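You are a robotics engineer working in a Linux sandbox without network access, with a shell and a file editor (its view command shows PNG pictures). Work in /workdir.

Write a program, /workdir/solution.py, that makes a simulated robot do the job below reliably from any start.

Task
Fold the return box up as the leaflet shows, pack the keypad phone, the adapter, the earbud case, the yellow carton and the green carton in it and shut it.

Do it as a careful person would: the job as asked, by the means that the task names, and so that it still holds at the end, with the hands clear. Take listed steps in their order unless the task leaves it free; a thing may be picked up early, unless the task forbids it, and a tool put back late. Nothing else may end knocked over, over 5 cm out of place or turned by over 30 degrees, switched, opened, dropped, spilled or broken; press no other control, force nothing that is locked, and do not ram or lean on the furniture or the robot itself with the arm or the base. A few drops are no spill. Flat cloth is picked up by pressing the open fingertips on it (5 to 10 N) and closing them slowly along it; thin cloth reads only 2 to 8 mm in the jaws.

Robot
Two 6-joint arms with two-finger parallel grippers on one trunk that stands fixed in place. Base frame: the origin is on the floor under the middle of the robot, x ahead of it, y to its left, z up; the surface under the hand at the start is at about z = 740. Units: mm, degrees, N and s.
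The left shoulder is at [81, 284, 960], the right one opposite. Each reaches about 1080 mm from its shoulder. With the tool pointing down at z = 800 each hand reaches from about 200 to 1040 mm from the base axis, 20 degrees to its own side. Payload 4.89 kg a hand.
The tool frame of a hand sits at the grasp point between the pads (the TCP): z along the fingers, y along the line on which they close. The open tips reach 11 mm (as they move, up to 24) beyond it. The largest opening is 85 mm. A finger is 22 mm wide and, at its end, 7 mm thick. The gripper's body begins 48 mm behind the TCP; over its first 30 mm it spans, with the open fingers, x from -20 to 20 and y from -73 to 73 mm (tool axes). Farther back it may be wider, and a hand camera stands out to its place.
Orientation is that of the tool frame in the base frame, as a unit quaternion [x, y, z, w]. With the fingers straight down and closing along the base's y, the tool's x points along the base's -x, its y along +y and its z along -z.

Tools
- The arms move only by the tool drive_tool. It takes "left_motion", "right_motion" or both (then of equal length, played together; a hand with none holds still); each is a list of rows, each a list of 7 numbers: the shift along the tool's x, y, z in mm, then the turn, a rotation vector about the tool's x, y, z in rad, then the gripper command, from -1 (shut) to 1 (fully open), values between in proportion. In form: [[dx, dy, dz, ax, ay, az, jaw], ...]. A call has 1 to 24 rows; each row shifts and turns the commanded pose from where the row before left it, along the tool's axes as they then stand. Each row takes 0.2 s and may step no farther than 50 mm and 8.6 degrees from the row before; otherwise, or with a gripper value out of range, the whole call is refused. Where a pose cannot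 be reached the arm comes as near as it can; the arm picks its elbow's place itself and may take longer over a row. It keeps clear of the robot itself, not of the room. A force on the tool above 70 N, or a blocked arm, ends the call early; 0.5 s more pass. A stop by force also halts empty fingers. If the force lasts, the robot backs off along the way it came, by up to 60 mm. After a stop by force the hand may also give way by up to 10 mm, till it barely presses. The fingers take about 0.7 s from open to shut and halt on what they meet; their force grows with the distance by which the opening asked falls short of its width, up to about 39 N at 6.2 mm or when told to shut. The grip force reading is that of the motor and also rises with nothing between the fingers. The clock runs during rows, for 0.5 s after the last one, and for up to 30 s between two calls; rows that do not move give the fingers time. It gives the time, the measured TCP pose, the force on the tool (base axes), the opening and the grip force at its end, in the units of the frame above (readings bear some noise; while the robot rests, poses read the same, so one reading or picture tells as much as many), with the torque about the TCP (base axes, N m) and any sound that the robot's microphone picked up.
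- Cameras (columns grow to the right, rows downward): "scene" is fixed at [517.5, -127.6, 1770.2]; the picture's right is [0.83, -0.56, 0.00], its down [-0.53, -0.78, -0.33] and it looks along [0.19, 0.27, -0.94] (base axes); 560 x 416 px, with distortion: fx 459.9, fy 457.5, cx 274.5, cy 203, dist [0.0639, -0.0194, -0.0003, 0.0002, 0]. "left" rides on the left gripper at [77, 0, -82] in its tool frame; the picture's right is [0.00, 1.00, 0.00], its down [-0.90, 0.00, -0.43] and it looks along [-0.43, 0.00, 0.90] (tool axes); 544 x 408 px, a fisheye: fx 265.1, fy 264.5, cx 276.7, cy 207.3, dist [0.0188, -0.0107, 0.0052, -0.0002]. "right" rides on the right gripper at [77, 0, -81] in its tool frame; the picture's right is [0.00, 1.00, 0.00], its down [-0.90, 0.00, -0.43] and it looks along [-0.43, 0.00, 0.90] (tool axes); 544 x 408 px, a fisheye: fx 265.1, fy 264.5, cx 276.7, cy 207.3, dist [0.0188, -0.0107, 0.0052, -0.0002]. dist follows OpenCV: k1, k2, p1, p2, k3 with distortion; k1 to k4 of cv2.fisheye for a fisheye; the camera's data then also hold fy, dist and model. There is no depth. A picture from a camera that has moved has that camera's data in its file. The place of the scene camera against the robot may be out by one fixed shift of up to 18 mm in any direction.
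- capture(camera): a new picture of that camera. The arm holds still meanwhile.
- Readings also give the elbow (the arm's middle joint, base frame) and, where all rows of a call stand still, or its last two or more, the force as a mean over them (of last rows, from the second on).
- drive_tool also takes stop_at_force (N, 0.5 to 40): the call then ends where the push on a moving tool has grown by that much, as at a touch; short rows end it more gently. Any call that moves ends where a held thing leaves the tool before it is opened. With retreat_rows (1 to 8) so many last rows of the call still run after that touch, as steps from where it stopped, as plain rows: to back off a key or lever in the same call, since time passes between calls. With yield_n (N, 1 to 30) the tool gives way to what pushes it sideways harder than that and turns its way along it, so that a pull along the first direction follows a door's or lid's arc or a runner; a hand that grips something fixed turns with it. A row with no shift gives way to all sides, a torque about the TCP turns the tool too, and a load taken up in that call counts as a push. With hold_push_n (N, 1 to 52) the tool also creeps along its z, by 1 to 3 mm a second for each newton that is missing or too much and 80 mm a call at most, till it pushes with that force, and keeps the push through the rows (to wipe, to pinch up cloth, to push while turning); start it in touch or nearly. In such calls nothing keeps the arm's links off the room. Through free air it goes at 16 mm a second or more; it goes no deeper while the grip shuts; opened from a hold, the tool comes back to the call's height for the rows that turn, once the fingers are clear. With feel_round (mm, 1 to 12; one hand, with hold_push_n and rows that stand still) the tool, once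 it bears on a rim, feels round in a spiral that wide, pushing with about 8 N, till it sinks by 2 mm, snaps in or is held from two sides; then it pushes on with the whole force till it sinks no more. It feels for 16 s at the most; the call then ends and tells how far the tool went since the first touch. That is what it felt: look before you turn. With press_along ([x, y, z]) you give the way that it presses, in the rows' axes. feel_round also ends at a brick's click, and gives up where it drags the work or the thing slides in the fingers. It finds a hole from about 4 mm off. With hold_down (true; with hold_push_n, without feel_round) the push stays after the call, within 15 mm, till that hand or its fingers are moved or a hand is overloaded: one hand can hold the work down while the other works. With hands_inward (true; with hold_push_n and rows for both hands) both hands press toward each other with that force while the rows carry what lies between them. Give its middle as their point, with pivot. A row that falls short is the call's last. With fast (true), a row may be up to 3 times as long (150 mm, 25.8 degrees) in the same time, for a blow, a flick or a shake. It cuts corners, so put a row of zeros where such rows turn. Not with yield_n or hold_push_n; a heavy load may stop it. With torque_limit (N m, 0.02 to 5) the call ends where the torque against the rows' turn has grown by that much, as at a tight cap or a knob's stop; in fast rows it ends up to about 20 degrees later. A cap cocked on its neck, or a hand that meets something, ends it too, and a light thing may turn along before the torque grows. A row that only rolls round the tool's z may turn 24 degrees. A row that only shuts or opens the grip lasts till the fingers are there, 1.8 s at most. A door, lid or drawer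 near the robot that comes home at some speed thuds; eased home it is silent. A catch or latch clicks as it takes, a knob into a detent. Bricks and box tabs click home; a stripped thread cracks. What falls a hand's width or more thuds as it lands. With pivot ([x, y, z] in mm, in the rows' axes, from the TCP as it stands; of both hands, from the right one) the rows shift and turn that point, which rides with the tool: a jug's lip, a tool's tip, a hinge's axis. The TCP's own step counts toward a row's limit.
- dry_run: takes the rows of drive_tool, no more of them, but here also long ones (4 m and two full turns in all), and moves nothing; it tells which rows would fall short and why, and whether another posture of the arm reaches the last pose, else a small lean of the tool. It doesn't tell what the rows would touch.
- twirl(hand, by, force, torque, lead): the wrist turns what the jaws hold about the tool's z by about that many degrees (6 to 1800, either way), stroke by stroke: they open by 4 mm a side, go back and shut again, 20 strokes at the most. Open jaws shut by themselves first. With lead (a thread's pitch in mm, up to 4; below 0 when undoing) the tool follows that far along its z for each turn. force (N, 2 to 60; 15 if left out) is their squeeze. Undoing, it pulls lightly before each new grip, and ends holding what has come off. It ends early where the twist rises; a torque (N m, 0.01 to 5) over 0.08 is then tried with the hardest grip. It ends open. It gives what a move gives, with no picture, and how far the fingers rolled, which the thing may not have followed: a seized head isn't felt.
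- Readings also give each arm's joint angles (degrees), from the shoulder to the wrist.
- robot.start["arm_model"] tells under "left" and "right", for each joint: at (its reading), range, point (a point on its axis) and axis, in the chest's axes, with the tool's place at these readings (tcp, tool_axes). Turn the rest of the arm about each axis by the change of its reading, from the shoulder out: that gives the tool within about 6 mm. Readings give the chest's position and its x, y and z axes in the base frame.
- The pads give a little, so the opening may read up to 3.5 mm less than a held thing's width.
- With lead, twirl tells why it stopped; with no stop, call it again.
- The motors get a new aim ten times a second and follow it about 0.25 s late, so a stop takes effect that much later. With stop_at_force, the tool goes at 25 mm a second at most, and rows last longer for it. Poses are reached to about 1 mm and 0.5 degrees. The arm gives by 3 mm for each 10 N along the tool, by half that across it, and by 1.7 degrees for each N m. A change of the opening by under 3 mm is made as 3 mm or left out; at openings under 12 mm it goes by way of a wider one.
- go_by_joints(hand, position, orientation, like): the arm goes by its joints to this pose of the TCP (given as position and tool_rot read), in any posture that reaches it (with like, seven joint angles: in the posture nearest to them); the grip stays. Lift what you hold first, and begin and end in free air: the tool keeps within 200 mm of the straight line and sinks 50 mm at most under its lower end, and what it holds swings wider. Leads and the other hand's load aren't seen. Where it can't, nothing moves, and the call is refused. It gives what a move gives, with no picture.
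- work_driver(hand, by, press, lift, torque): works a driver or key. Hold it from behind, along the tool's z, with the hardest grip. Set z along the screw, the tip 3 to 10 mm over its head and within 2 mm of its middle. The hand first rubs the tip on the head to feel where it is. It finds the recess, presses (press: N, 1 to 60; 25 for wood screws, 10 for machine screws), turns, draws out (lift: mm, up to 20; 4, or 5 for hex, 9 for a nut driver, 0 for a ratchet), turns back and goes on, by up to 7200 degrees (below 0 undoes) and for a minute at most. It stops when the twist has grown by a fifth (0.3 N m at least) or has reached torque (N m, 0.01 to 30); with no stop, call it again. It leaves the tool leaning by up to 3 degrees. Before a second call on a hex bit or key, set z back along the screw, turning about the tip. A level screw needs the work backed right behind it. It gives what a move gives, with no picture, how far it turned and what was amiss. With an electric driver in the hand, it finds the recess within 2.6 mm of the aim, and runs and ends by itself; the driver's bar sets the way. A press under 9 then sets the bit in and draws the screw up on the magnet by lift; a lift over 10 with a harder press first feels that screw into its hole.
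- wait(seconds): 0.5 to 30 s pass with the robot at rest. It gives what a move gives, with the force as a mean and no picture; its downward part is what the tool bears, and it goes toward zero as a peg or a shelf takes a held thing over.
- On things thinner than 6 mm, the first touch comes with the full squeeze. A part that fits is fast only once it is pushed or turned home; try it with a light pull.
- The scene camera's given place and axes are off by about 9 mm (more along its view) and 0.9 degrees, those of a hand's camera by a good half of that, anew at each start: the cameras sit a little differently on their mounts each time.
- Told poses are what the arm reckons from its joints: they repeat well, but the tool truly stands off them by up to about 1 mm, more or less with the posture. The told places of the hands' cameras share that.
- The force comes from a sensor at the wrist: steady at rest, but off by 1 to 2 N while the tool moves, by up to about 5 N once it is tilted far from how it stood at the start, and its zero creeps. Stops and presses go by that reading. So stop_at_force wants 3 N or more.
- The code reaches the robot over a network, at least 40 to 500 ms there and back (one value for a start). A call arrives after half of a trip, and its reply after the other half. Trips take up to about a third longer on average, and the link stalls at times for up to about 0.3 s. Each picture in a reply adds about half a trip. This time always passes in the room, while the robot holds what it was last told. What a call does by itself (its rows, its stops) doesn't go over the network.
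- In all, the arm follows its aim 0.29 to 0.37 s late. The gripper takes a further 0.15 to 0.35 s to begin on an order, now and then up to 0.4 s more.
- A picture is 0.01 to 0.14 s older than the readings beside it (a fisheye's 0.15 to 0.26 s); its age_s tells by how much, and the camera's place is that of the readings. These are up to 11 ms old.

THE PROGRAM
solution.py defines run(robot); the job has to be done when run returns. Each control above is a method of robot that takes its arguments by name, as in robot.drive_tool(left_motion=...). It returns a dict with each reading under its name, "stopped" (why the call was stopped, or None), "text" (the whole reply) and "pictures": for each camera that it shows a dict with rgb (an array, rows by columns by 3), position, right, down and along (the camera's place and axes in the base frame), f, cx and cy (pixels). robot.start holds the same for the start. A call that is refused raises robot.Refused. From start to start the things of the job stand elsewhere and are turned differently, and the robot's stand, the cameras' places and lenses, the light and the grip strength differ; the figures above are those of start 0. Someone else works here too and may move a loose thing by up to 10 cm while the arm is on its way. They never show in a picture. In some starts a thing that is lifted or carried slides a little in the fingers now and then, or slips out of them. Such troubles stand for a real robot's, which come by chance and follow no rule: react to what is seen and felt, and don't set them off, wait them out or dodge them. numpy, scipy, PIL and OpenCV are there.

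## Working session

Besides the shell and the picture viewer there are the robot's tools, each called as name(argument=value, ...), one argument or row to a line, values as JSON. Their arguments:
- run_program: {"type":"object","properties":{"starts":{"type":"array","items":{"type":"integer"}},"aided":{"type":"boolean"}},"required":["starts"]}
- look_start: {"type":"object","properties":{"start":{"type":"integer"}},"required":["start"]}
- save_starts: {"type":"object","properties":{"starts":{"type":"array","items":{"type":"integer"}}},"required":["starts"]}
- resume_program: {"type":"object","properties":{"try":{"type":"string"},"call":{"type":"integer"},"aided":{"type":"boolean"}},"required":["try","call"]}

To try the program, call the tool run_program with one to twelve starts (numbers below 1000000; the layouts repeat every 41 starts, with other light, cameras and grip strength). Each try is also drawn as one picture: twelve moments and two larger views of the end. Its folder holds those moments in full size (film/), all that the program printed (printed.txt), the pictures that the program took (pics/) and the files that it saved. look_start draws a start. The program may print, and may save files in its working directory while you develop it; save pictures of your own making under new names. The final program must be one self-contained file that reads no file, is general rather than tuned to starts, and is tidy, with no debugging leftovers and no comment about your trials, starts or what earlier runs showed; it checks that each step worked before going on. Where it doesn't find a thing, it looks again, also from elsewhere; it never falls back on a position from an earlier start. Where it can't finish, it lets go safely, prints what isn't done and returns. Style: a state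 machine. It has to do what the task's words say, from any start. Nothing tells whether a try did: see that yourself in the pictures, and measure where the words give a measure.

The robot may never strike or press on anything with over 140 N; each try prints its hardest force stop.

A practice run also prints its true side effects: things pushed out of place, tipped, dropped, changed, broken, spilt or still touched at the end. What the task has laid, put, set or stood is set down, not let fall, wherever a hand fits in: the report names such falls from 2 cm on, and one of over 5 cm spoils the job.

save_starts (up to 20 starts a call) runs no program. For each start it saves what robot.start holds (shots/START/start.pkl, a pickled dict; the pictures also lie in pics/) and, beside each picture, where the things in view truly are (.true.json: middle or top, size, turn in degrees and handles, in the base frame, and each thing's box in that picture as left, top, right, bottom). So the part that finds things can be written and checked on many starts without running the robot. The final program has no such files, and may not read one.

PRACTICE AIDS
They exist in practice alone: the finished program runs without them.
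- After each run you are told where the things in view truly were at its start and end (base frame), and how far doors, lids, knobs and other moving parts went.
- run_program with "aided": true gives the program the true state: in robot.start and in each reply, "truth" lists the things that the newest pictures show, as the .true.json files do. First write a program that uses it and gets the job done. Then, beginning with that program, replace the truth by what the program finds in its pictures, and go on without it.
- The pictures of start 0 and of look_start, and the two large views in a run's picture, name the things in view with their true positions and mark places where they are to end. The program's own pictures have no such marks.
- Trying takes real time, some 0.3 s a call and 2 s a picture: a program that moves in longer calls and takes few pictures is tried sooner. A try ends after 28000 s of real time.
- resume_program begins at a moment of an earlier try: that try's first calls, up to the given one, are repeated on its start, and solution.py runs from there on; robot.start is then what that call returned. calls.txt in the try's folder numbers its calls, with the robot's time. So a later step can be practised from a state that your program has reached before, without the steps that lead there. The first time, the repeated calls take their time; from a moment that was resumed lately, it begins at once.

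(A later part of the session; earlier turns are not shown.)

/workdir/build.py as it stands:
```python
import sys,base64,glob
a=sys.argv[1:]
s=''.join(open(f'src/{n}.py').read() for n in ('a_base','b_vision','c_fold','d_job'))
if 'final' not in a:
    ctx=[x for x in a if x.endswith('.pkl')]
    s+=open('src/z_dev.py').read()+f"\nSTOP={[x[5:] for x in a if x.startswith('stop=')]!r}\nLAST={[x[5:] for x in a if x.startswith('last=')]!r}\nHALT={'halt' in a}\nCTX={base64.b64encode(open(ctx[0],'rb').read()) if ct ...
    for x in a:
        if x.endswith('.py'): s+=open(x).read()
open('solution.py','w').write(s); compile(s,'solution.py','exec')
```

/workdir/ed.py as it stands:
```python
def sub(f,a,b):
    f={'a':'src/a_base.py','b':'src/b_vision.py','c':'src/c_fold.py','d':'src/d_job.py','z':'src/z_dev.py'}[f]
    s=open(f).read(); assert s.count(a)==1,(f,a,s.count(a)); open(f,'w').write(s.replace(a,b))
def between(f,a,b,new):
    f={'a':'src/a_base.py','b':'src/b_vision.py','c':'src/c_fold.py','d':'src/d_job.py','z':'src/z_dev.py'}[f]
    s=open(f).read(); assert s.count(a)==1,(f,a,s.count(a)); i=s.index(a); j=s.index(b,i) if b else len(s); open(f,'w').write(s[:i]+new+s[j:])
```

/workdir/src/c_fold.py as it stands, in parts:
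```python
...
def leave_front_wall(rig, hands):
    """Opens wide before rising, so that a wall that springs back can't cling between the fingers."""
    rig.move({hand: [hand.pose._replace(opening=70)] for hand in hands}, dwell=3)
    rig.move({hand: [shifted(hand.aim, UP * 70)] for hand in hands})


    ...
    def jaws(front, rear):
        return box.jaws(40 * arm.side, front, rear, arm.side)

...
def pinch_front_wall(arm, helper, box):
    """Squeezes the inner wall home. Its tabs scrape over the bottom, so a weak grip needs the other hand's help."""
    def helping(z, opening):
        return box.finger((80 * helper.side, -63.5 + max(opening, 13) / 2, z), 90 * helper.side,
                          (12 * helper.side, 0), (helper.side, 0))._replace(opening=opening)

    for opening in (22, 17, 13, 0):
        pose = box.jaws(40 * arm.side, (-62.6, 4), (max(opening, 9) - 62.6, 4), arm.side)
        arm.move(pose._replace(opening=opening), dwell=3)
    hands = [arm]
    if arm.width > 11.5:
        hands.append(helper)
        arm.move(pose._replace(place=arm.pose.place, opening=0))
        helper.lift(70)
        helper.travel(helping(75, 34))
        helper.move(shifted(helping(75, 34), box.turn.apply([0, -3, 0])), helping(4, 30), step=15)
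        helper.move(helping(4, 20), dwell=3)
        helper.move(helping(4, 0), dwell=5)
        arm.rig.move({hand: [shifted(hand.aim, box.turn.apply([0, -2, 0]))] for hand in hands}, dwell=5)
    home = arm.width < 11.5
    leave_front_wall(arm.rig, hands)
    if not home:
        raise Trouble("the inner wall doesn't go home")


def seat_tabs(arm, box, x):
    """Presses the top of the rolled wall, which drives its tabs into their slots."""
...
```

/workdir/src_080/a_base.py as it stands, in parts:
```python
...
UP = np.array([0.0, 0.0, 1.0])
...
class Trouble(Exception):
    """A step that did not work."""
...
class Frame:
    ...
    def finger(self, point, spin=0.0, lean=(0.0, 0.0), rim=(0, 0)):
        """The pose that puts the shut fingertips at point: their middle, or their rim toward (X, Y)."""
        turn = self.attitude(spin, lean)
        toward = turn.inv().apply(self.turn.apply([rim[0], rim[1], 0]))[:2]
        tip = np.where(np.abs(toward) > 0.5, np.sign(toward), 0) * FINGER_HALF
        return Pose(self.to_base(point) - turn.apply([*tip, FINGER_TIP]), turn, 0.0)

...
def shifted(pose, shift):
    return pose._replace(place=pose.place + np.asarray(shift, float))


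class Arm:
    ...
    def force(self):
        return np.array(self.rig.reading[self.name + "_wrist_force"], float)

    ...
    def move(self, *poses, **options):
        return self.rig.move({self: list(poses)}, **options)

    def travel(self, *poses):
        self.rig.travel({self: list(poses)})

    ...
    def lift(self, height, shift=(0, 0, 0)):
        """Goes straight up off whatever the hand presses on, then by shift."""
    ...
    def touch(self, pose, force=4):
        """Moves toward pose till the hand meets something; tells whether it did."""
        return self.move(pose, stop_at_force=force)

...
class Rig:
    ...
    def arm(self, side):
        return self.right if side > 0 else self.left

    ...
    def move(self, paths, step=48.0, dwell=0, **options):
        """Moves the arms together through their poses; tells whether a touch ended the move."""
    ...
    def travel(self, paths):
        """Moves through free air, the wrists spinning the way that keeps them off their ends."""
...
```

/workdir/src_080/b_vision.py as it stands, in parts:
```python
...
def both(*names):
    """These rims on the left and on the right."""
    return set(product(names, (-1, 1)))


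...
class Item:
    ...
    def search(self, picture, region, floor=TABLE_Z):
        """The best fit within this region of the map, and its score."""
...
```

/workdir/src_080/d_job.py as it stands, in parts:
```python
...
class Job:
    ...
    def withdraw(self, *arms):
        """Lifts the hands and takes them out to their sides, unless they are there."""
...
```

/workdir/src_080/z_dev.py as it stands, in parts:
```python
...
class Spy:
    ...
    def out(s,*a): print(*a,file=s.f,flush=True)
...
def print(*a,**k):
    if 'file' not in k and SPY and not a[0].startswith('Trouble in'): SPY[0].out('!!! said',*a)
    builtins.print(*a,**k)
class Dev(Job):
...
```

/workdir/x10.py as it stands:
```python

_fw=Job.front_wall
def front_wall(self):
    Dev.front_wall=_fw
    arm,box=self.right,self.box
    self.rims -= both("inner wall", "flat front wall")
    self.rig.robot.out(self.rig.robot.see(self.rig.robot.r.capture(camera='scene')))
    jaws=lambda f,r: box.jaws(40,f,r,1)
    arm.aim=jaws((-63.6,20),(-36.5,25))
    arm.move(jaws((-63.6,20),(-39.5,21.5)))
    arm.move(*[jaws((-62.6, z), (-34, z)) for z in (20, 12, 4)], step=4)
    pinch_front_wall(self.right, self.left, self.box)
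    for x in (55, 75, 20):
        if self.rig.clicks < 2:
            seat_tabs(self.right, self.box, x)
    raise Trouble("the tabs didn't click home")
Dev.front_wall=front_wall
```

```bash
cd /workdir && cat > rollstat.py <<'E'
import sys,glob,re
for d in sorted(sum((glob.glob(f'runs/{r}_start*') for r in sys.argv[1:]),[])):
    st={}; out=[]; pin=[]
    for l in open(d+'/log.txt'):
        st.update({k:int(v) for k,v in re.findall(r'(\w+)=(-?\d+)',l)})
        if 'roll_front_wall' in l:
            out.append(f"{st.get('WT',0)}/{st.get('IW',0)}:{float(re.search(r'F.[^ ]+ [^ ]+ ([^]]+)',l)[1]):.0f}")
            if len(out)==1: s0=(st.get('LS'),st.get('RS'))
        if 'leave_front_wall' in l: pin.append(f"{st.get('WT')}/{st.get('IW')}"+'c'*l.count('click'))
        if 'pinch' in l and ' l[' in l and 'H' not in pin: pin.append('H')
    print(d[5:].ljust(14),s0,' '.join(out[2:]),'|',*pin)
E
python rollstat.py 092; grep -h '!!!' runs/092*/log.txt | sort | uniq -c
```

```text
092_start0     (84, 85) 35/13:7 51/13:8 55/13:10 64/13:10 75/11:7 90/8:5 98/12:5 98/23:12 98/34:12 98/50:11 | 78/100 78/100
092_start1     (84, 85) 34/13:6 50/13:7 53/11:8 56/11:9 68/11:8 83/11:10 98/11:9 98/18:11 98/30:10 98/49:7 | 78/101 78/101
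092_start2     (84, 84) 34/13:6 51/13:8 56/11:8 56/11:9 69/11:8 83/11:8 98/11:8 98/20:10 98/30:12 98/48:10 | 79/100 79/100
092_start224   (84, 84) 33/13:7 48/13:8 52/11:8 55/11:9 67/11:9 82/11:8 98/11:10 98/17:12 98/28:6 98/48:8 | H 76/102 76/102
092_start242   (84, 84) 34/13:4 50/13:6 54/13:7 56/10:7 70/10:7 83/10:9 98/12:8 98/18:11 98/28:3 98/52:4 | 78/100 78/100
092_start3     (84, 84) 32/13:6 49/13:8 54/11:10 56/11:9 69/11:9 83/11:11 98/13:11 98/21:14 98/31:12 98/50:8 | 78/100 78/100
092_start4     (84, 84) 33/13:4 49/13:7 52/11:7 56/11:8 70/11:7 86/11:7 97/13:9 99/20:11 99/34:8 99/50:7 | 79/100 79/100
092_start5     (84, 84) 35/13:8 52/13:10 56/13:11 59/11:12 73/11:10 86/11:9 97/11:9 99/20:10 99/31:10 99/48:11 | 78/100 78/100
      8 !!! said The box is folded, packed and shut.
```

```bash
cd /workdir && ls -d runs/07*_start*/log.txt runs/06*_start*/log.txt | cut -c6-8 | sort | uniq -c | tr '\n' ' '; cat > /tmp/rs2.py <<'E'
import glob,re,collections
c=collections.Counter()
for d in sorted(glob.glob('runs/0[67]*_start*/log.txt')):
    st={}; n=0
    for l in open(d):
        st.update({k:int(v) for k,v in re.findall(r'(\w+)=(-?\d+)',l)})
        if 'roll_front_wall' in l:
            n+=1
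            if n==8: c['smooth' if st.get('IW',0)<18 else 'part jam']+=1
print(c)
E
python /tmp/rs2.py
```

```text
      1 060       1 061       1 062       1 064       1 065       1 066       1 067       4 068       1 069       1 070       1 071       1 072       1 073       8 075       1 077       2 078       1 079 Counter({'part jam': 10, 'smooth': 5})
```

```bash
cd /workdir && python - <<'E'
from ed import *
sub('c','''    for opening in (22, 17, 13, 0):
        pose = box.jaws(40 * arm.side, (-62.6, 4), (max(opening, 9) - 62.6, 4), arm.side)
''','''    for opening, z in ((22, 6), (17, 6), (13, 6), (13, 3), (0, 3)):
        pose = box.jaws(40 * arm.side, (-62.6, z), (max(opening, 9) - 62.6, z), arm.side)
''')
sub('c','for z in (20, 12, 4)], step=4)','for z in (20, 12, 6)], step=4)')
E
sed -i 's/(20, 12, 4)/(20, 12, 6)/' x10.py; python build.py halt stop=back_wall runs/082_start242/ctx_182.pkl x10.py
```

```text
(no output)
```

resume_program(
  try="081_start242",
  call=203,
  aided=true,
)

```text
start 242: the program ran to its end; ended at 373 s after 23 calls; force stops 0; side effects: return box is still touched; picture: runs/093_start242/film.png
truly, at the start (base frame, mm): return box middle [619.0, -16.0, 741.0], turned -82.0 degrees; keypad phone middle [669.0, -247.0, 748.0], turned -68.0 degrees; return box inside top [620.0, -15.0, 743.0], turned -82.0 degrees; adapter middle [668.0, 267.0, 749.0], turned -11.0 degrees; earbud case middle [811.0, 307.0, 749.0], turned 78.0 degrees; yellow carton middle [802.0, -221.0, 749.0], turned 118.0 degrees; green carton middle [549.0, 191.0, 748.0], turned 15.0 degrees; return box right side middle [639.0, -156.0, 741.0], turned to 0.0 degrees (shut 90.0, open 0.0); return box right front ear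 middle [557.0, -168.0, 741.0], turned to 0.0 degrees (shut 90.0, open 0.0); return box right back ear middle [719.0, -144.0, 741.0], turned to 0.0 degrees (shut 90.0, open 0.0); return box left side middle [598.0, 125.0, 741.0], turned to 0.0 degrees (shut 90.0, open 0.0); return box left back ear middle [678.0, 136.0, 741.0], turned to 0.0 degrees (shut 90.0, open 0.0); return box front wall middle [538.0, -28.0, 741.0], turned to -0.0 degrees (shut 90.0, open 0.0); return box wall top middle [515.0, -31.0, 741.0], turned to -0.0 degrees (shut 90.0, open 0.0); return box right lid wing middle [796.0, -123.0, 741.0], turned to 0.0 degrees (shut 90.0, open 0.0); return box left front ear middle [516.0, 113.0, 741.0], turned to 0.0 degrees (shut 90.0, open 0.0)
truly, at the end (base frame, mm): return box middle [624.0, 0.0, 741.0], turned -90.0 degrees; keypad phone middle [675.0, -272.0, 748.0], turned -68.0 degrees; return box inside top [626.0, 0.0, 743.0], turned -90.0 degrees; adapter middle [668.0, 267.0, 749.0], turned -11.0 degrees; earbud case middle [811.0, 307.0, 749.0], turned 78.0 degrees; yellow carton middle [802.0, -249.0, 749.0], turned 118.0 degrees; green carton middle [558.0, 241.0, 748.0], turned 15.0 degrees; return box inner wall middle [546.0, 1.0, 788.0], turned to 59.2 degrees (shut 90.0, open 0.0); return box left back ear middle [684.0, 98.0, 762.0], turned to 86.7 degrees (shut 90.0, open 0.0); return box left side middle [625.0, 122.0, 762.0], turned to 89.3 degrees (shut 90.0, open 0.0); return box wall top middle [532.0, 1.0, 772.0], turned to 37.7 degrees (shut 90.0, open 0.0); return box left front ear middle [566.0, 97.0, 762.0], turned to 85.1 degrees (shut 90.0, open 0.0); return box front wall middle [548.0, 0.0, 755.0], turned to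 40.5 degrees (shut 90.0, open 0.0); return box back wall middle [706.0, 0.0, 741.0], turned to 0.2 degrees (shut 90.0, open 0.0); return box right front ear middle [565.0, -96.0, 762.0], turned to 85.3 degrees (shut 90.0, open 0.0); return box right side middle [624.0, -122.0, 762.0], turned to 89.4 degrees (shut 90.0, open 0.0)
truly, parts that move: return box right side turns from 90 (shut) to 0 (open) degrees: 0 at the start, 0 to 90.6 on the way, 89.4 at the end; return box right front ear turns from 90 (shut) to 0 (open) degrees: 0 at the start, 0 to 94.5 on the way, 85.3 at the end; return box right back ear turns from 90 (shut) to 0 (open) degrees: 0 at the start, 0 to 87.5 on the way, 87.4 at the end; return box left side turns from 90 (shut) to 0 (open) degrees: 0 at the start, 0 to 90.6 on the way, 89.3 at the end; return box left back ear turns from 90 (shut) to 0 (open) degrees: 0 at the start, 0 to 86.7 on the way, 86.7 at the end; return box front wall turns from 90 (shut) to 0 (open) degrees: -0 at the start, -0 to 90.8 on the way, 40.5 at the end; return box wall top turns from 90 (shut) to 0 (open) degrees: -0 at the start, -0 to 70 on the way, 37.7 at the end; return box right lid wing turns from 90 (shut) to 0 (open) degrees: 0 at the start, 0 to 0 on the way, 0 at the end
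```

```bash
cd /workdir && cut -c1-165 runs/093_start242/log.txt | head -30
```

```text
=== front_wall after call 182 [0] box [624.4 -0.4 740.0 -89.6]

183 [345] front_wall  r[40.8 -51.8 48.7] F[-1.5 0.5 7.9] w24 g3  IW=80 WT=61
184 [347] front_wall  r[40.5 -48.4 34.2] F[0.2 -2.9 9.6] w29 g3  LS=87 RS=87 WT=70
185 [348] pinch_front_wall  r[40.8 -52.3 31.6] F[-0.1 -4.3 4.8] w21 g5  FW=89 IW=92 LFE=90 RFE=90
186 [350] pinch_front_wall  r[41.0 -55.0 30.6] F[-0.7 -1.2 2.2] w16 g5  IW=100
187 [352] pinch_front_wall  r[41.0 -56.2 30.5] F[-0.5 1.5 1.2] w14 g4  IW=104
188 [353] pinch_front_wall  r[40.9 -56.4 28.5] F[-0.3 2.5 1.3] w13 stopped in row 4 (right hand): the held thing left the tool; the commanded pose is now the measure
189 [355] pinch_front_wall  r[41.0 -58.1 28.0] F[2.0 -0.4 4.0] w9 g34  IW=110
190 [357] leave_front_wall  r[41.8 -58.0 28.1] F[-0.3 -0.1 -0.6] w70  FW=52 IW=62 LFE=85 RFE=85 WT=40
191 [358] leave_front_wall  r[41.7 -58.4 98.3] F[-0.5 0.5 -0.6] w70  
192 [360] seat_tabs  r[55.2 -52.1 93.7] F[-0.5 0.0 0.0] w0  
193 [361] seat_tabs  r[55.1 -52.1 80.8] F[0.0 0.4 0.9] w0  FW=48 IW=67
194 [362] seat_tabs  r[54.9 -52.0 70.9] F[-0.6 0.5 0.4] w0 stopped in row FW=41 IW=78 LS=90 RS=90 WT=46
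195 [364] seat_tabs  r[55.2 -50.9 68.0] F[0.5 1.5 10.6] w0  IW=80 LFE=87 RFE=87
196 [365] seat_tabs  r[55.4 -52.5 93.0] F[-0.4 0.3 -1.1] w0  FW=43 IW=61 WT=40
197 [366] seat_tabs  r[74.8 -52.1 93.3] F[-0.3 0.1 -0.2] w0  
198 [366] seat_tabs  r[75.0 -52.1 80.0] F[-0.1 -0.2 0.0] w0  
199 [368] seat_tabs  r[75.2 -52.2 62.4] F[-0.6 1.6 2.8] w0  FW=29 IW=83 LFE=85 RFE=85 WT=47
200 [369] seat_tabs  r[75.7 -52.0 93.5] F[-0.4 -0.1 -0.9] w0  FW=40 IW=61 WT=40
201 [370] seat_tabs  r[20.3 -52.0 93.9] F[-0.2 -0.2 -0.6] w0  
202 [371] seat_tabs  r[20.0 -51.8 79.8] F[-0.7 0.0 -0.1] w0  
203 [372] seat_tabs  r[20.3 -51.7 61.9] F[-0.6 0.4 0.0] w0  WT=38
204 [373] seat_tabs  r[19.8 -51.6 94.0] F[-0.6 0.2 -0.3] w0  IW=59
!!! the tabs didn't click home
END 373.3 FW=40 IW=59 LBE=87 LFE=85 LS=90 RBE=88 RFE=85 RS=90 WT=38
```

```bash
cd /workdir && python - <<'E'
from ed import *
sub('c','''    for opening, z in ((22, 6), (17, 6), (13, 6), (13, 3), (0, 3)):
        pose = box.jaws(40 * arm.side, (-62.6, z), (max(opening, 9) - 62.6, z), arm.side)
''','''    for opening in (22, 17, 13, 0):
        pose = box.jaws(40 * arm.side, (-62.6, 4), (max(opening, 9) - 62.6, 4), arm.side)
''')
sub('c','for z in (20, 12, 6)], step=4)','for z in (20, 12, 4)], step=4)')
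E
cat > x12.py <<'E'

def front_wall(self):
    arm,box=self.right,self.box
    self.rims -= both("inner wall", "flat front wall")
    jaws=lambda f,r: box.jaws(40,f,r,1)
    arm.move(shifted(arm.aim,UP*40))
    arm.travel(jaws((-150, 70), (-93, 127)))
    arm.move(jaws((-150, 12), (-93, 69)), jaws((-90, 14), (-33, 71)))
    arm.move(jaws((-62.6, 22), (-6, 79)),step=10)
    for front, *rear in ((-62.6,-34,53),(-62.6, -40, 46), (-62.6, -42, 41), (-62.6, -41, 36),(-62.6, -38, 30), (-63.6, -36.5, 25), (-63.6, -39.5, 21.5)):
        arm.move(jaws((front, 22), rear))
        if arm.force[2] > 28:
            leave_front_wall(arm.rig, [arm])
            raise Trouble("the inner wall doesn't go down")
    arm.move(*[jaws((-62.6, z), (-34, z)) for z in (20, 12, 4)], step=4)
    pinch_front_wall(self.right, self.left, self.box)
    for x in (55, 75, 20):
        if self.rig.clicks < 2:
            seat_tabs(self.right, self.box, x)
    return "back_wall"
Dev.front_wall=front_wall
E
python build.py halt stop=back_wall runs/082_start242/ctx_182.pkl x12.py; tail -2 runs/093_start242/calls.txt
```

```text
225 372.4 s drive_tool
226 373.3 s drive_tool
```

resume_program(
  try="093_start242",
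  call=226,
  aided=true,
)

```text
start 242: the program ran to its end; ended at 434 s after 40 calls; force stops 0; side effects: none; picture: runs/094_start242/film.png
truly, at the start (base frame, mm): return box middle [619.0, -16.0, 741.0], turned -82.0 degrees; keypad phone middle [669.0, -247.0, 748.0], turned -68.0 degrees; return box inside top [620.0, -15.0, 743.0], turned -82.0 degrees; adapter middle [668.0, 267.0, 749.0], turned -11.0 degrees; earbud case middle [811.0, 307.0, 749.0], turned 78.0 degrees; yellow carton middle [802.0, -221.0, 749.0], turned 118.0 degrees; green carton middle [549.0, 191.0, 748.0], turned 15.0 degrees; return box right side middle [639.0, -156.0, 741.0], turned to 0.0 degrees (shut 90.0, open 0.0); return box right front ear middle [557.0, -168.0, 741.0], turned to 0.0 degrees (shut 90.0, open 0.0); return box right back ear middle [719.0, -144.0, 741.0], turned to 0.0 degrees (shut 90.0, open 0.0); return box left side middle [598.0, 125.0, 741.0], turned to 0.0 degrees (shut 90.0, open 0.0); return box left back ear middle [678.0, 136.0, 741.0], turned to 0.0 degrees (shut 90.0, open 0.0); return box front wall middle [538.0, -28.0, 741.0], turned to -0.0 degrees (shut 90.0, open 0.0); return box wall top middle [515.0, -31.0, 741.0], turned to -0.0 degrees (shut 90.0, open 0.0); return box right lid wing middle [796.0, -123.0, 741.0], turned to 0.0 degrees (shut 90.0, open 0.0); return box left front ear middle [516.0, 113.0, 741.0], turned to 0.0 degrees (shut 90.0, open 0.0)
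truly, at the end (base frame, mm): return box middle [634.0, 4.0, 742.0], turned -90.0 degrees; keypad phone middle [675.0, -272.0, 748.0], turned -68.0 degrees; return box inside top [635.0, 4.0, 743.0], turned -90.0 degrees; adapter middle [668.0, 267.0, 749.0], turned -11.0 degrees; earbud case middle [811.0, 307.0, 749.0], turned 78.0 degrees; yellow carton middle [802.0, -249.0, 749.0], turned 118.0 degrees; green carton middle [558.0, 241.0, 748.0], turned 15.0 degrees; return box inner wall middle [561.0, 4.0, 787.0], turned to 71.6 degrees (shut 90.0, open 0.0); return box wall top middle [544.0, 4.0, 774.0], turned to 35.2 degrees (shut 90.0, open 0.0); return box front wall middle [559.0, 4.0, 756.0], turned to 45.6 degrees (shut 90.0, open 0.0); return box left front ear middle [576.0, 100.0, 762.0], turned to 87.1 degrees (shut 90.0, open 0.0); return box left side middle [635.0, 125.0, 762.0], turned to 90.7 degrees (shut 90.0, open 0.0); return box right side middle [633.0, -118.0, 762.0], turned to 90.7 degrees (shut 90.0, open 0.0); return box left back ear middle [693.0, 101.0, 762.0], turned to 86.4 degrees (shut 90.0, open 0.0); return box right back ear middle [691.0, -95.0, 762.0], turned to 87.1 degrees (shut 90.0, open 0.0); return box back wall middle [715.0, 3.0, 741.0], turned to -0.0 degrees (shut 90.0, open 0.0)
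truly, parts that move: return box right side turns from 90 (shut) to 0 (open) degrees: 0 at the start, 0 to 92.5 on the way, 90.7 at the end; return box right front ear turns from 90 (shut) to 0 (open) degrees: 0 at the start, 0 to 129.9 on the way, 87.1 at the end; return box right back ear turns from 90 (shut) to 0 (open) degrees: 0 at the start, 0 to 87.5 on the way, 87.1 at the end; return box left side turns from 90 (shut) to 0 (open) degrees: 0 at the start, 0 to 91.7 on the way, 90.7 at the end; return box left back ear turns from 90 (shut) to 0 (open) degrees: 0 at the start, 0 to 86.7 on the way, 86.4 at the end; return box front wall turns from 90 (shut) to 0 (open) degrees: -0 at the start, -0 to 90.8 on the way, 45.6 at the end; return box wall top turns from 90 (shut) to 0 (open) degrees: -0 at the start, -0 to 70 on the way, 35.2 at the end; return box right lid wing turns from 90 (shut) to 0 (open) degrees: 0 at the start, 0 to 0 on the way, 0 at the end
The box is folded, packed and shut.
```

```bash
cd /workdir && cut -c1-165 runs/094_start242/log.txt | head -40
```

```text
=== front_wall after call 182 [0] box [624.4 -0.4 740.0 -89.6]
183 [374] front_wall  r[19.5 -51.9 134.1] F[-0.1 -0.5 -0.2] w0  
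184 [376] front_wall  r[40.3 -130.9 108.0] F[0.6 0.9 -1.1] w81  
185 [378] front_wall  r[40.1 -70.5 50.6] F[0.6 0.6 -1.5] w81  
186 [379] front_wall  r[40.1 -44.9 58.7] F[1.4 -4.5 -2.3] w82 g3  FW=79 LFE=88 RFE=89
187 [381] front_wall  r[41.1 -68.8 48.0] F[4.0 -10.1 -3.5] w46 g18  FW=57 IW=78 LFE=86 RFE=86 WT=36 box[-0.4 2.6]-0.4
188 [382] front_wall  r[41.5 -70.8 45.8] F[3.5 -7.1 -1.8] w41 g32  FW=52 IW=94 WT=29 box[-0.4 2.6]0.6
189 [384] front_wall  r[41.3 -69.9 45.7] F[2.3 -1.3 -1.4] w40 g34  IW=98 box[-0.4 2.6]0.6
190 [385] front_wall  r[41.4 -65.4 48.4] F[3.9 -1.9 -1.0] w40 g33  FW=58 IW=101 LFE=112 LS=92 RFE=112 RS=92 WT=24 box[-0.4 2.6]0.6
191 [387] front_wall  r[39.8 -57.3 48.5] F[-2.2 -0.8 0.2] w38 g36  FW=67 IW=106 LFE=89 RFE=125 WT=14 box[-0.4 2.6]0.6
192 [388] front_wall  r[39.6 -53.2 46.0] F[-1.9 -2.5 -0.4] w39 g38  FW=71 RFE=128 WT=11 box[-0.4 2.6]0.6
193 [389] front_wall  r[39.1 -51.4 43.9] F[-3.1 -2.8 -0.2] w40 g38  IW=101 RFE=130 WT=16 box[-0.4 2.6]0.6
194 [391] front_wall  r[38.8 -48.0 32.7] F[-0.4 -2.5 12.8] w38 g32  FW=80 IW=117 RFE=89 WT=13 box[-0.4 2.6]0.6
195 [393] pinch_front_wall  r[39.0 -47.2 31.5] F[-2.8 8.2 7.5] w36 g29   box[-0.4 2.6]0.6
196 [395] pinch_front_wall  r[39.1 -48.5 31.3] F[-6.1 14.5 3.0] w36 g35  
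197 [396] pinch_front_wall  r[39.2 -50.1 30.8] F[-5.2 16.4 2.4] w36 g34  FW=82
198 [398] pinch_front_wall  r[39.2 -51.2 30.5] F[-6.2 18.6 1.3] w36 g33   box[0.6 -0.5]-1.4
199 [399] pinch_front_wall  r[39.2 -51.1 30.3] F[-1.5 2.2 -0.2] w36 g32  IW=119 box[0.6 -0.5]-1.4
200 [400] lift  l[-52.6 8.2 76.3] F[-0.4 -0.7 1.1] w0  
201 [403] pinch_front_wall  l[-74.5 -46.1 101.2] F[-0.3 -0.3 0.2] w34  FW=84 IW=121 box[0.6 -0.5]-0.4 tilt1
202 [406] pinch_front_wall  l[-73.8 -48.9 32.7] F[-1.0 -0.7 5.9] w36 stopped in row 6 (right hand): the held thing left the tool; the commanded pose is now the measu
203 [407] pinch_front_wall  l[-73.9 -51.3 32.3] F[-1.8 4.3 9.2] w35 g16   box[-4.3 8.6]-1.4
204 [409] pinch_front_wall  l[-74.1 -53.9 32.4] F[0.0 6.5 8.6] w35 g16   box[-5.3 7.6]-0.4
205 [411] pinch_front_wall  l[-74.0 -56.3 32.2] F[-2.2 4.3 10.6] w35 g16 r[38.9 -52.4 29.6] F[-0.0 -2.1 -0.4] w9 g38   box[-5.3 4.6]-0.4
206 [414] leave_front_wall  l[-73.7 -56.2 32.1] F[-1.3 -0.6 4.4] w75 g7 r[38.9 -51.7 29.6] F[-0.1 -0.1 -0.1] w70  FW=74 IW=86 WT=41 box[-3.3 3.6]-1.4
207 [415] leave_front_wall  l[-74.1 -56.2 100.5] F[-0.5 0.2 1.1] w69 r[38.8 -51.1 98.9] F[-0.9 0.2 -1.2] w70 stopped in row 2 (left hand): the held thing left the to
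208 [417] seat_tabs  r[54.9 -51.9 94.2] F[-0.9 0.1 -0.3] w0   box[-3.3 9.6]-0.4
209 [418] seat_tabs  r[54.7 -52.0 79.9] F[-0.5 0.3 -0.1] w0   box[-3.3 9.6]-0.4
210 [419] seat_tabs  r[54.8 -51.7 67.4] F[-1.0 0.4 1.6] w0 stopped in row FW=48 IW=85 RFE=87 WT=41 box[-3.3 9.6]-0.4
211 [421] seat_tabs  r[54.9 -51.4 66.7] F[1.5 -3.3 16.1] w0   box[-3.3 9.6]-0.4
212 [422] seat_tabs  r[55.3 -52.0 93.5] F[-0.6 -0.1 -0.6] w0  IW=72 WT=35 box[-3.3 9.6]-0.4
213 [423] seat_tabs  r[74.8 -52.7 93.9] F[-0.7 0.3 -0.2] w0   box[-3.3 9.6]-0.4
214 [424] seat_tabs  r[75.5 -52.1 79.5] F[-0.8 -0.5 0.7] w0   box[-3.3 9.6]-0.4
215 [425] seat_tabs  r[75.3 -51.2 67.4] F[-0.6 -0.1 1.8] w0 stopped in row IW=86 LFE=87 WT=41 box[-3.3 9.6]-0.4
216 [427] seat_tabs  r[75.5 -51.0 67.0] F[1.3 -3.1 15.9] w0   box[-4.3 9.6]-0.4
217 [428] seat_tabs  r[74.8 -52.2 93.1] F[0.1 -0.2 -0.7] w0  IW=72 WT=35 box[-4.3 9.6]-0.4
218 [429] seat_tabs  r[20.0 -52.2 93.3] F[-0.0 -0.1 -0.2] w0   box[-4.3 9.6]-0.4
219 [430] seat_tabs  r[19.8 -52.2 80.0] F[-0.2 0.1 0.3] w0   box[-4.3 9.6]-0.4
220 [431] seat_tabs  r[19.5 -51.6 67.6] F[-0.7 0.6 1.5] w0 stopped in row FW=45 IW=86 WT=41 box[-4.3 9.6]-0.4
221 [433] seat_tabs  r[19.6 -51.5 66.9] F[1.9 -3.5 15.6] w0   box[-4.3 9.6]-0.4
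```

```bash
cd /workdir && cat > x12.py <<'E'

def front_wall(self):
    arm,box=self.right,self.box
    self.rims -= both("inner wall", "flat front wall")
    jaws=lambda f,r: box.jaws(40,f,r,1)
    arm.move(shifted(arm.aim,UP*40))
    arm.travel(jaws((-140, 70), (-115, 95)))
    arm.move(jaws((-140, 12), (-115, 37)))
    for y,z in ((-110,15),(-90,22),(-75,28),(-65,32),(-60,32)):
        arm.move(jaws((y, z), (y+25, z+25)),step=8)
    for f,r in (((-60,28),(-38,50)),((-60,24),(-40,44)),((-60,22),(-41,39)),((-61,22),(-40,34)),((-62,20),(-39,28)),((-63,20),(-39.5,21.5))):
        arm.move(jaws(f, r))
        if arm.force[2] > 28:
            leave_front_wall(arm.rig, [arm])
            raise Trouble("the inner wall doesn't go down")
    arm.move(*[jaws((-62.6, z), (-34, z)) for z in (20, 12, 4)], step=4)
    pinch_front_wall(self.right, self.left, self.box)
    for x in (55,):
        if self.rig.clicks < 2:
            seat_tabs(self.right, self.box, x)
    return "back_wall"
Dev.front_wall=front_wall
E
python build.py halt stop=back_wall runs/082_start242/ctx_182.pkl x12.py
```

```text
(no output)
```

resume_program(
  try="093_start242",
  call=226,
  aided=true,
)

```text
start 242: the program ran to its end; ended at 412 s after 26 calls; force stops 0; side effects: return box is still touched; picture: runs/095_start242/film.png
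truly, at the start (base frame, mm): return box middle [619.0, -16.0, 741.0], turned -82.0 degrees; keypad phone middle [669.0, -247.0, 748.0], turned -68.0 degrees; return box inside top [620.0, -15.0, 743.0], turned -82.0 degrees; adapter middle [668.0, 267.0, 749.0], turned -11.0 degrees; earbud case middle [811.0, 307.0, 749.0], turned 78.0 degrees; yellow carton middle [802.0, -221.0, 749.0], turned 118.0 degrees; green carton middle [549.0, 191.0, 748.0], turned 15.0 degrees; return box right side middle [639.0, -156.0, 741.0], turned to 0.0 degrees (shut 90.0, open 0.0); return box right front ear middle [557.0, -168.0, 741.0], turned to 0.0 degrees (shut 90.0, open 0.0); return box right back ear middle [719.0, -144.0, 741.0], turned to 0.0 degrees (shut 90.0, open 0.0); return box left side middle [598.0, 125.0, 741.0], turned to 0.0 degrees (shut 90.0, open 0.0); return box left back ear middle [678.0, 136.0, 741.0], turned to 0.0 degrees (shut 90.0, open 0.0); return box front wall middle [538.0, -28.0, 741.0], turned to -0.0 degrees (shut 90.0, open 0.0); return box wall top middle [515.0, -31.0, 741.0], turned to -0.0 degrees (shut 90.0, open 0.0); return box right lid wing middle [796.0, -123.0, 741.0], turned to 0.0 degrees (shut 90.0, open 0.0); return box left front ear middle [516.0, 113.0, 741.0], turned to 0.0 degrees (shut 90.0, open 0.0)
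truly, at the end (base frame, mm): return box middle [625.0, 0.0, 741.0], turned -90.0 degrees; keypad phone middle [675.0, -272.0, 748.0], turned -68.0 degrees; return box inside top [627.0, 0.0, 743.0], turned -90.0 degrees; adapter middle [668.0, 267.0, 749.0], turned -11.0 degrees; earbud case middle [811.0, 307.0, 749.0], turned 78.0 degrees; yellow carton middle [802.0, -249.0, 749.0], turned 118.0 degrees; green carton middle [558.0, 241.0, 748.0], turned 15.0 degrees; return box left back ear middle [684.0, 98.0, 762.0], turned to 86.6 degrees (shut 90.0, open 0.0); return box left side middle [626.0, 121.0, 762.0], turned to 90.2 degrees (shut 90.0, open 0.0); return box inner wall middle [558.0, 0.0, 788.0], turned to 67.7 degrees (shut 90.0, open 0.0); return box left front ear middle [567.0, 96.0, 762.0], turned to 87.2 degrees (shut 90.0, open 0.0); return box right front ear middle [566.0, -96.0, 762.0], turned to 87.2 degrees (shut 90.0, open 0.0); return box wall top middle [539.0, 0.0, 777.0], turned to 39.6 degrees (shut 90.0, open 0.0); return box back wall middle [706.0, -1.0, 741.0], turned to 0.2 degrees (shut 90.0, open 0.0); return box front wall middle [552.0, 0.0, 758.0], turned to 52.0 degrees (shut 90.0, open 0.0); return box right side middle [624.0, -122.0, 762.0], turned to 90.2 degrees (shut 90.0, open 0.0)
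truly, parts that move: return box right side turns from 90 (shut) to 0 (open) degrees: 0 at the start, 0 to 90.2 on the way, 90.2 at the end; return box right front ear turns from 90 (shut) to 0 (open) degrees: 0 at the start, 0 to 90 on the way, 87.2 at the end; return box right back ear turns from 90 (shut) to 0 (open) degrees: 0 at the start, 0 to 87.4 on the way, 87.4 at the end; return box left side turns from 90 (shut) to 0 (open) degrees: 0 at the start, 0 to 90.2 on the way, 90.2 at the end; return box left back ear turns from 90 (shut) to 0 (open) degrees: 0 at the start, 0 to 86.7 on the way, 86.6 at the end; return box front wall turns from 90 (shut) to 0 (open) degrees: -0 at the start, -0 to 90.6 on the way, 52 at the end; return box wall top turns from 90 (shut) to 0 (open) degrees: -0 at the start, -0 to 61.2 on the way, 39.6 at the end; return box right lid wing turns from 90 (shut) to 0 (open) degrees: 0 at the start, 0 to 0 on the way, 0 at the end
The box is folded, packed and shut.
```

```bash
cd /workdir && cut -c1-165 runs/095_start242/log.txt | head -40
```

```text
=== front_wall after call 182 [0] box [624.4 -0.4 740.0 -89.6]
183 [374] front_wall  r[19.5 -51.9 134.1] F[-0.1 -0.5 -0.2] w0  
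184 [376] front_wall  r[40.6 -144.3 98.4] F[0.2 1.0 -0.9] w36  
185 [377] front_wall  r[39.8 -143.8 41.4] F[0.4 0.9 -1.1] w36  
186 [379] front_wall  r[40.3 -114.0 45.1] F[1.9 -1.9 1.7] w36  FW=47 IW=61 WT=42
187 [380] front_wall  r[40.2 -93.1 51.1] F[0.2 -1.0 0.7] w36  FW=67 LFE=87 RFE=88 WT=44
188 [382] front_wall  r[39.3 -79.0 56.6] F[-0.1 -1.3 -2.1] w36  FW=62 WT=40
189 [383] front_wall  r[39.8 -69.0 60.0] F[-0.8 -2.9 -3.5] w36  FW=81 LFE=89
190 [384] front_wall  r[40.1 -64.7 60.5] F[0.3 -3.9 -1.5] w36  FW=89 RFE=90
191 [385] front_wall  r[40.1 -66.3 57.3] F[-0.2 -3.0 0.6] w32  
192 [387] front_wall  r[40.2 -67.6 52.1] F[0.3 -3.9 1.2] w29  
193 [388] front_wall  r[40.1 -67.3 51.1] F[1.3 -4.5 4.3] w26 g4  FW=91 IW=72 WT=44
194 [389] front_wall  r[39.7 -62.4 49.9] F[-0.5 -1.3 1.0] w25  IW=76 WT=52
195 [390] front_wall  r[40.0 -58.1 48.1] F[-0.8 -1.8 3.1] w25  FW=89 IW=82 WT=55
196 [393] front_wall  r[40.0 -52.1 45.8] F[-0.2 -3.4 1.3] w25 g3 stopped in row 2 (right hand): the held thing left the tool; the commanded pose is now the measured 
197 [395] front_wall  r[40.1 -47.8 28.1] F[-0.1 -1.4 1.7] w30 g3  FW=88 IW=92 WT=58
198 [396] pinch_front_wall  r[40.0 -52.0 27.8] F[-1.1 -2.4 0.7] w21 g4  IW=105
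199 [399] pinch_front_wall  r[40.2 -53.9 27.4] F[-0.8 2.3 -2.4] w17 g3  IW=110
200 [400] pinch_front_wall  r[40.4 -55.9 27.9] F[-0.6 1.3 -2.5] w12 g4 stopped in row 4 (right hand): the held thing left the tool; the commanded pose is now the mea
201 [402] pinch_front_wall  r[40.3 -57.3 27.5] F[-1.0 1.9 -0.7] w9 g38  IW=118
202 [403] leave_front_wall  r[39.8 -57.4 27.2] F[-0.4 0.3 -0.5] w70  FW=52 IW=68 LFE=86 RFE=86 WT=40
203 [405] leave_front_wall  r[40.1 -56.5 96.9] F[-0.5 -0.3 -0.8] w70  
204 [407] seat_tabs  r[55.1 -51.7 93.4] F[-0.4 -0.1 -0.2] w0  
205 [408] seat_tabs  r[54.7 -51.8 79.8] F[-0.3 0.3 0.9] w0  
206 [409] seat_tabs  r[54.6 -51.9 69.6] F[-0.0 -0.2 0.6] w0 stopped in row IW=79 WT=44
207 [411] seat_tabs  r[54.9 -50.9 67.4] F[0.3 0.1 10.5] w0  
208 [412] seat_tabs  r[55.3 -52.1 93.6] F[-0.4 -0.1 -0.7] w0  IW=68 WT=40
=== back_wall after call 208 [412] box [624.4 -0.4 740.0 -89.6]
!!! said The box is folded, packed and shut.
END 411.6 FW=52 IW=68 LBE=87 LFE=86 LS=89 RBE=87 RFE=86 RS=89 WT=40
```

```bash
cd /workdir && cat > x13.py <<'E'

def front_wall(self):
    arm,box,helper=self.right,self.box,self.left
    arm.aim=arm.aim._replace(opening=0)
    def pose_at(z):
        return box.finger((-75, -55, z), -90, (-12,0))
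    helper.lift(70)
    helper.travel(pose_at(70))
    helper.move(pose_at(56))
    helper.touch(pose_at(38))
    for _ in range(5):
        helper.move(shifted(helper.aim, -3 * UP), step=2)
    helper.move(pose_at(70))
    leave_front_wall(self.rig,[arm])
    self.withdraw(helper)
    seat_tabs(arm,box,55)
    return "back_wall"
Dev.front_wall=front_wall
E
python build.py halt stop=back_wall runs/082_start242/ctx_182.pkl x13.py; sed -n 243,247p runs/095_start242/calls.txt
```

```text
243 398.6 s drive_tool
244 400.1 s drive_tool
245 401.7 s drive_tool
246 403.2 s drive_tool
247 405.2 s drive_tool
```

resume_program(
  try="095_start242",
  call=245,
  aided=true,
)

```text
start 242: the program ran to its end; ended at 429 s after 20 calls; force stops 0; side effects: none; picture: runs/096_start242/film.png
truly, at the start (base frame, mm): return box middle [619.0, -16.0, 741.0], turned -82.0 degrees; keypad phone middle [669.0, -247.0, 748.0], turned -68.0 degrees; return box inside top [620.0, -15.0, 743.0], turned -82.0 degrees; adapter middle [668.0, 267.0, 749.0], turned -11.0 degrees; earbud case middle [811.0, 307.0, 749.0], turned 78.0 degrees; yellow carton middle [802.0, -221.0, 749.0], turned 118.0 degrees; green carton middle [549.0, 191.0, 748.0], turned 15.0 degrees; return box right side middle [639.0, -156.0, 741.0], turned to 0.0 degrees (shut 90.0, open 0.0); return box right front ear middle [557.0, -168.0, 741.0], turned to 0.0 degrees (shut 90.0, open 0.0); return box right back ear middle [719.0, -144.0, 741.0], turned to 0.0 degrees (shut 90.0, open 0.0); return box left side middle [598.0, 125.0, 741.0], turned to 0.0 degrees (shut 90.0, open 0.0); return box left back ear middle [678.0, 136.0, 741.0], turned to 0.0 degrees (shut 90.0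, open 0.0); return box front wall middle [538.0, -28.0, 741.0], turned to -0.0 degrees (shut 90.0, open 0.0); return box wall top middle [515.0, -31.0, 741.0], turned to -0.0 degrees (shut 90.0, open 0.0); return box right lid wing middle [796.0, -123.0, 741.0], turned to 0.0 degrees (shut 90.0, open 0.0); return box left front ear middle [516.0, 113.0, 741.0], turned to 0.0 degrees (shut 90.0, open 0.0)
truly, at the end (base frame, mm): return box middle [627.0, -1.0, 742.0], turned -90.0 degrees; keypad phone middle [675.0, -272.0, 748.0], turned -68.0 degrees; return box inside top [628.0, -1.0, 743.0], turned -90.0 degrees; adapter middle [668.0, 267.0, 749.0], turned -11.0 degrees; earbud case middle [811.0, 307.0, 749.0], turned 78.0 degrees; yellow carton middle [802.0, -249.0, 749.0], turned 118.0 degrees; green carton middle [558.0, 241.0, 748.0], turned 15.0 degrees; return box inner wall middle [559.0, -1.0, 787.0], turned to 70.0 degrees (shut 90.0, open 0.0); return box right front ear middle [568.0, -96.0, 762.0], turned to 87.1 degrees (shut 90.0, open 0.0); return box wall top middle [540.0, -1.0, 777.0], turned to 39.6 degrees (shut 90.0, open 0.0); return box front wall middle [553.0, -1.0, 757.0], turned to 50.5 degrees (shut 90.0, open 0.0); return box right side middle [627.0, -122.0, 762.0], turned to 90.3 degrees (shut 90.0, open 0.0); return box right back ear middle [685.0, -98.0, 762.0], turned to 87.3 degrees (shut 90.0, open 0.0); return box left front ear middle [568.0, 95.0, 762.0], turned to 87.1 degrees (shut 90.0, open 0.0); return box back wall middle [708.0, 0.0, 742.0], turned to -0.0 degrees (shut 90.0, open 0.0); return box left side middle [626.0, 121.0, 762.0], turned to 90.2 degrees (shut 90.0, open 0.0)
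truly, parts that move: return box right side turns from 90 (shut) to 0 (open) degrees: 0 at the start, 0 to 90.3 on the way, 90.3 at the end; return box right front ear turns from 90 (shut) to 0 (open) degrees: 0 at the start, 0 to 90 on the way, 87.1 at the end; return box right back ear turns from 90 (shut) to 0 (open) degrees: 0 at the start, 0 to 87.4 on the way, 87.3 at the end; return box left side turns from 90 (shut) to 0 (open) degrees: 0 at the start, 0 to 90.3 on the way, 90.2 at the end; return box left back ear turns from 90 (shut) to 0 (open) degrees: 0 at the start, 0 to 86.7 on the way, 86.6 at the end; return box front wall turns from 90 (shut) to 0 (open) degrees: -0 at the start, -0 to 90.6 on the way, 50.5 at the end; return box wall top turns from 90 (shut) to 0 (open) degrees: -0 at the start, -0 to 63.9 on the way, 39.6 at the end; return box right lid wing turns from 90 (shut) to 0 (open) degrees: 0 at the start, 0 to 0 on the way, 0 at the end
The box is folded, packed and shut.
```

```bash
cd /workdir && cut -c1-165 runs/096_start242/log.txt | head -40
```

```text
=== front_wall after call 182 [0] box [624.4 -0.4 740.0 -89.6]
183 [403] lift  l[-53.3 8.4 77.3] F[-0.4 0.0 0.5] w0  
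184 [406] front_wall  l[-79.6 -55.0 94.0] F[-0.8 -0.1 1.1] w0  
185 [407] front_wall  l[-79.5 -54.7 79.7] F[-0.8 0.2 1.2] w0  
186 [408] front_wall  l[-79.7 -54.9 72.2] F[-1.2 0.6 2.1] w0 stopped in row 
187 [410] front_wall  l[-79.8 -54.8 71.9] F[-0.7 -1.4 9.3] w0  
188 [411] front_wall  l[-79.8 -54.7 71.8] F[-0.4 -1.7 12.2] w0  
189 [412] front_wall  l[-79.6 -54.7 71.8] F[-2.7 -4.9 20.6] w0  
190 [413] front_wall  l[-79.5 -54.6 71.6] F[-4.5 -4.1 26.8] w0  IW=116 WT=63
191 [414] front_wall  l[-79.5 -54.5 71.4] F[-5.0 -6.0 34.0] w0  
192 [415] front_wall  l[-79.7 -55.7 93.5] F[-1.0 -0.2 1.4] w0  
193 [416] leave_front_wall  r[40.1 -57.2 28.1] F[-0.6 -0.5 -0.5] w70  FW=52 IW=70 LFE=86 RFE=86 WT=40 box[0.6 2.5]-0.4
194 [418] leave_front_wall  r[40.5 -57.6 98.5] F[0.1 0.1 -0.4] w70   box[0.6 2.5]-0.4
195 [419] lift  l[-79.5 -55.5 113.6] F[-1.0 0.3 0.4] w0   box[0.6 2.5]-0.4
196 [420] withdraw  l[-79.2 -55.2 185.0] F[-0.1 0.5 1.4] w0   box[0.6 2.5]-0.4
197 [423] withdraw  l[-381.2 -62.4 239.8] F[-0.3 0.4 0.3] w0   box[0.6 2.5]-0.4
198 [424] seat_tabs  r[55.1 -51.8 94.2] F[-0.7 -0.2 0.1] w10   box[0.6 2.5]-0.4
199 [425] seat_tabs  r[55.0 -51.7 80.3] F[-0.5 0.0 -0.1] w0   box[0.6 2.5]-0.4
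200 [427] seat_tabs  r[55.5 -52.1 69.4] F[-0.4 0.4 0.0] w0 stopped in row FW=50 IW=80 LS=90 RS=90 WT=43 box[0.6 2.5]-0.4
201 [428] seat_tabs  r[55.3 -51.8 67.5] F[1.1 -2.3 11.0] w0  IW=82 box[0.6 2.5]-0.4
202 [429] seat_tabs  r[55.4 -52.0 93.4] F[-0.6 0.1 -0.4] w0  IW=70 WT=40 box[0.6 2.5]-0.4
=== back_wall after call 202 [429] box [624.4 -0.4 740.0 -89.6]
!!! said The box is folded, packed and shut.
END 429.3 FW=50 IW=70 LBE=87 LFE=86 LS=90 RBE=87 RFE=86 RS=90 WT=40
```

```bash
cd /workdir && grep -B14 -A4 '!!! the arm was stopped' runs/091_start242/log.txt | cut -c1-175 | head -24
```

```text
346 [595] roll_front_wall  r[39.5 -66.4 50.6] F[-0.9 -0.9 3.2] w40  IW=80
347 [597] roll_front_wall  r[39.4 -61.8 50.8] F[-1.5 -1.1 3.3] w37  
348 [598] roll_front_wall  r[39.3 -57.1 49.5] F[-3.6 -1.0 3.8] w31  FW=52
349 [600] roll_front_wall  r[39.1 -54.7 48.3] F[-2.1 -2.3 4.7] w30  LFE=90 RFE=90
350 [601] roll_front_wall  r[39.1 -52.9 47.7] F[-1.9 -2.4 5.5] w30 g21  
351 [604] roll_front_wall  r[39.1 -49.5 31.9] F[-0.3 -6.7 11.6] w35 g15  FW=58 LFE=88 RFE=88
352 [605] pinch_front_wall  r[39.3 -50.2 31.6] F[-1.8 -0.3 7.6] w35 g15  
353 [607] pinch_front_wall  r[38.9 -52.2 31.5] F[-3.7 3.7 6.0] w35 g13  FW=54
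354 [608] pinch_front_wall  r[38.8 -54.4 31.3] F[-3.6 3.0 5.8] w35 g12  FW=50
355 [610] pinch_front_wall  r[38.9 -55.9 31.0] F[-5.1 3.1 5.5] w35 g11  FW=48
356 [611] pinch_front_wall  r[38.7 -56.1 31.1] F[-0.3 -0.5 1.0] w35 g11  
357 [612] lift  l[-51.7 10.6 77.4] F[-0.6 -0.2 0.9] w0  
358 [615] pinch_front_wall  l[-74.3 -46.8 101.0] F[0.0 -0.1 0.5] w34  
359 [617] pinch_front_wall  l[-74.4 -47.8 62.6] F[-0.7 0.7 4.0] w36 stops so far: 1, the hardest at 79 N | stopped in row 6 (left hand): the force on the tool passed its limit
!!! the arm was stopped: stopped in row 6 (left hand): the force on the tool passed its limit at 79 N (the readings are from after the stop); the commanded pose is now the mea
360 [617] let_go   box[2.5 5.0]-3.4
361 [620] lift  l[-73.9 -48.5 103.9] F[0.4 0.3 0.7] w30 stops so far: 1, the hardest at 79 N IW=79 WT=47 box[3.5 5.0]-3.4
362 [621] withdraw  l[-74.0 -48.8 185.4] F[-0.5 -0.3 0.6] w30 stops so far: 1, the hardest at 79 N  box[3.5 5.0]-3.4
363 [624] withdraw  l[-381.7 -72.5 239.3] F[-0.5 -0.1 -0.5] w0 stops so far: 1, the hardest at 79 N  box[3.5 5.0]-3.4
--
416 [710] roll_front_wall  r[39.7 -67.1 52.3] F[-0.8 -2.2 6.3] w38 stops so far: 1, the hardest at 79 N IW=78 WT=46
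417 [712] roll_front_wall  r[39.6 -61.7 55.3] F[2.0 -1.0 14.4] w33 stops so far: 1, the hardest at 79 N FW=57 IW=81 LFE=98 RFE=98 WT=43
418 [713] roll_front_wall  r[38.7 -56.5 50.9] F[-2.8 -0.2 5.8] w32 stops so far: 1, the hardest at 79 N LFE=96 RFE=96
419 [715] roll_front_wall  r[39.2 -53.4 48.7] F[-3.3 -0.8 4.6] w30 stops so far: 1, the hardest at 79 N FW=54 LFE=88 RFE=88
```

```bash
cd /workdir && grep -E 'pinch|leave' runs/092_start224/log.txt | cut -c1-175; grep -h -B2 'pinch_front_wall  l' runs/0[5-8]*/log.txt | grep -B1 ' lift ' | grep pinch | cut -c1-110 | head -20
```

```text
201 [375] pinch_front_wall  r[40.5 -49.9 30.6] F[0.0 2.1 6.2] w24 g6  FW=89 IW=59 RFE=90 box[-0.4 2.1]-0.2
202 [377] pinch_front_wall  r[40.3 -51.4 30.8] F[-0.2 3.4 5.7] w22 g16  IW=70 WT=90
203 [379] pinch_front_wall  r[40.3 -52.4 30.8] F[-0.3 3.8 4.8] w20 g25  IW=78 WT=86
204 [381] pinch_front_wall  r[40.3 -53.1 30.8] F[0.4 9.8 4.1] w19 g22  IW=83 WT=82
205 [382] pinch_front_wall  r[40.4 -53.9 31.0] F[-0.3 -4.7 0.3] w16 g28  IW=95 WT=75
207 [387] pinch_front_wall  l[-74.0 -45.9 100.8] F[0.3 0.3 0.5] w34  IW=109 box[-0.3 6.1]-0.2
208 [389] pinch_front_wall  l[-74.6 -48.3 30.0] F[0.3 0.5 0.4] w30   box[-0.3 6.1]-0.2
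209 [390] pinch_front_wall  l[-74.2 -53.3 30.0] F[0.4 0.7 0.7] w20   box[-0.3 6.1]-0.2
210 [392] pinch_front_wall  l[-74.3 -55.4 30.0] F[0.3 6.7 0.5] w10 g32   box[-2.3 3.1]0.8
211 [394] pinch_front_wall  l[-74.5 -57.3 29.9] F[0.5 6.8 0.2] w10 g31 r[40.4 -55.9 30.4] F[0.3 -5.5 3.5] w10 g31   box[-2.4 1.1]0.8
212 [398] leave_front_wall  l[-74.5 -57.3 29.7] F[0.5 0.1 0.6] w70 r[41.1 -56.7 30.7] F[-0.1 -0.4 -0.4] w70  IW=102 WT=76
213 [399] leave_front_wall  l[-74.9 -57.1 99.7] F[0.4 0.4 0.1] w70 r[41.2 -56.5 99.6] F[0.3 -0.9 -0.3] w70  
199 [354] pinch_front_wall  r[40.4 -52.8 31.1] F[-0.3 1.6 0.1] w20 g17   box[-1.4 0.5]-1.0
177 [344] pinch_front_wall  r[40.1 -54.1 30.6] F[0.0 1.8 1.2] w16 g20   box[-0.4 0.9]-1.1
287 [496] pinch_front_wall  r[39.6 -53.3 31.2] F[-0.5 1.6 -2.0] w20 g22  
217 [433] pinch_front_wall  r[40.5 -55.9 30.4] F[-2.9 -3.6 0.2] w9 g26  FW=90 IW=109
234 [461] pinch_front_wall  r[40.2 -53.7 30.1] F[0.4 1.5 1.0] w17 g15  IW=93
211 [394] pinch_front_wall  r[39.4 -52.1 39.0] F[0.5 1.8 0.1] w20 g19  WT=97
193 [337] pinch_front_wall  r[40.0 -54.7 31.6] F[-1.0 1.3 0.2] w15 g20  
193 [360] pinch_front_wall  r[40.3 -53.5 30.6] F[-0.8 -2.0 1.0] w20 g17  
```

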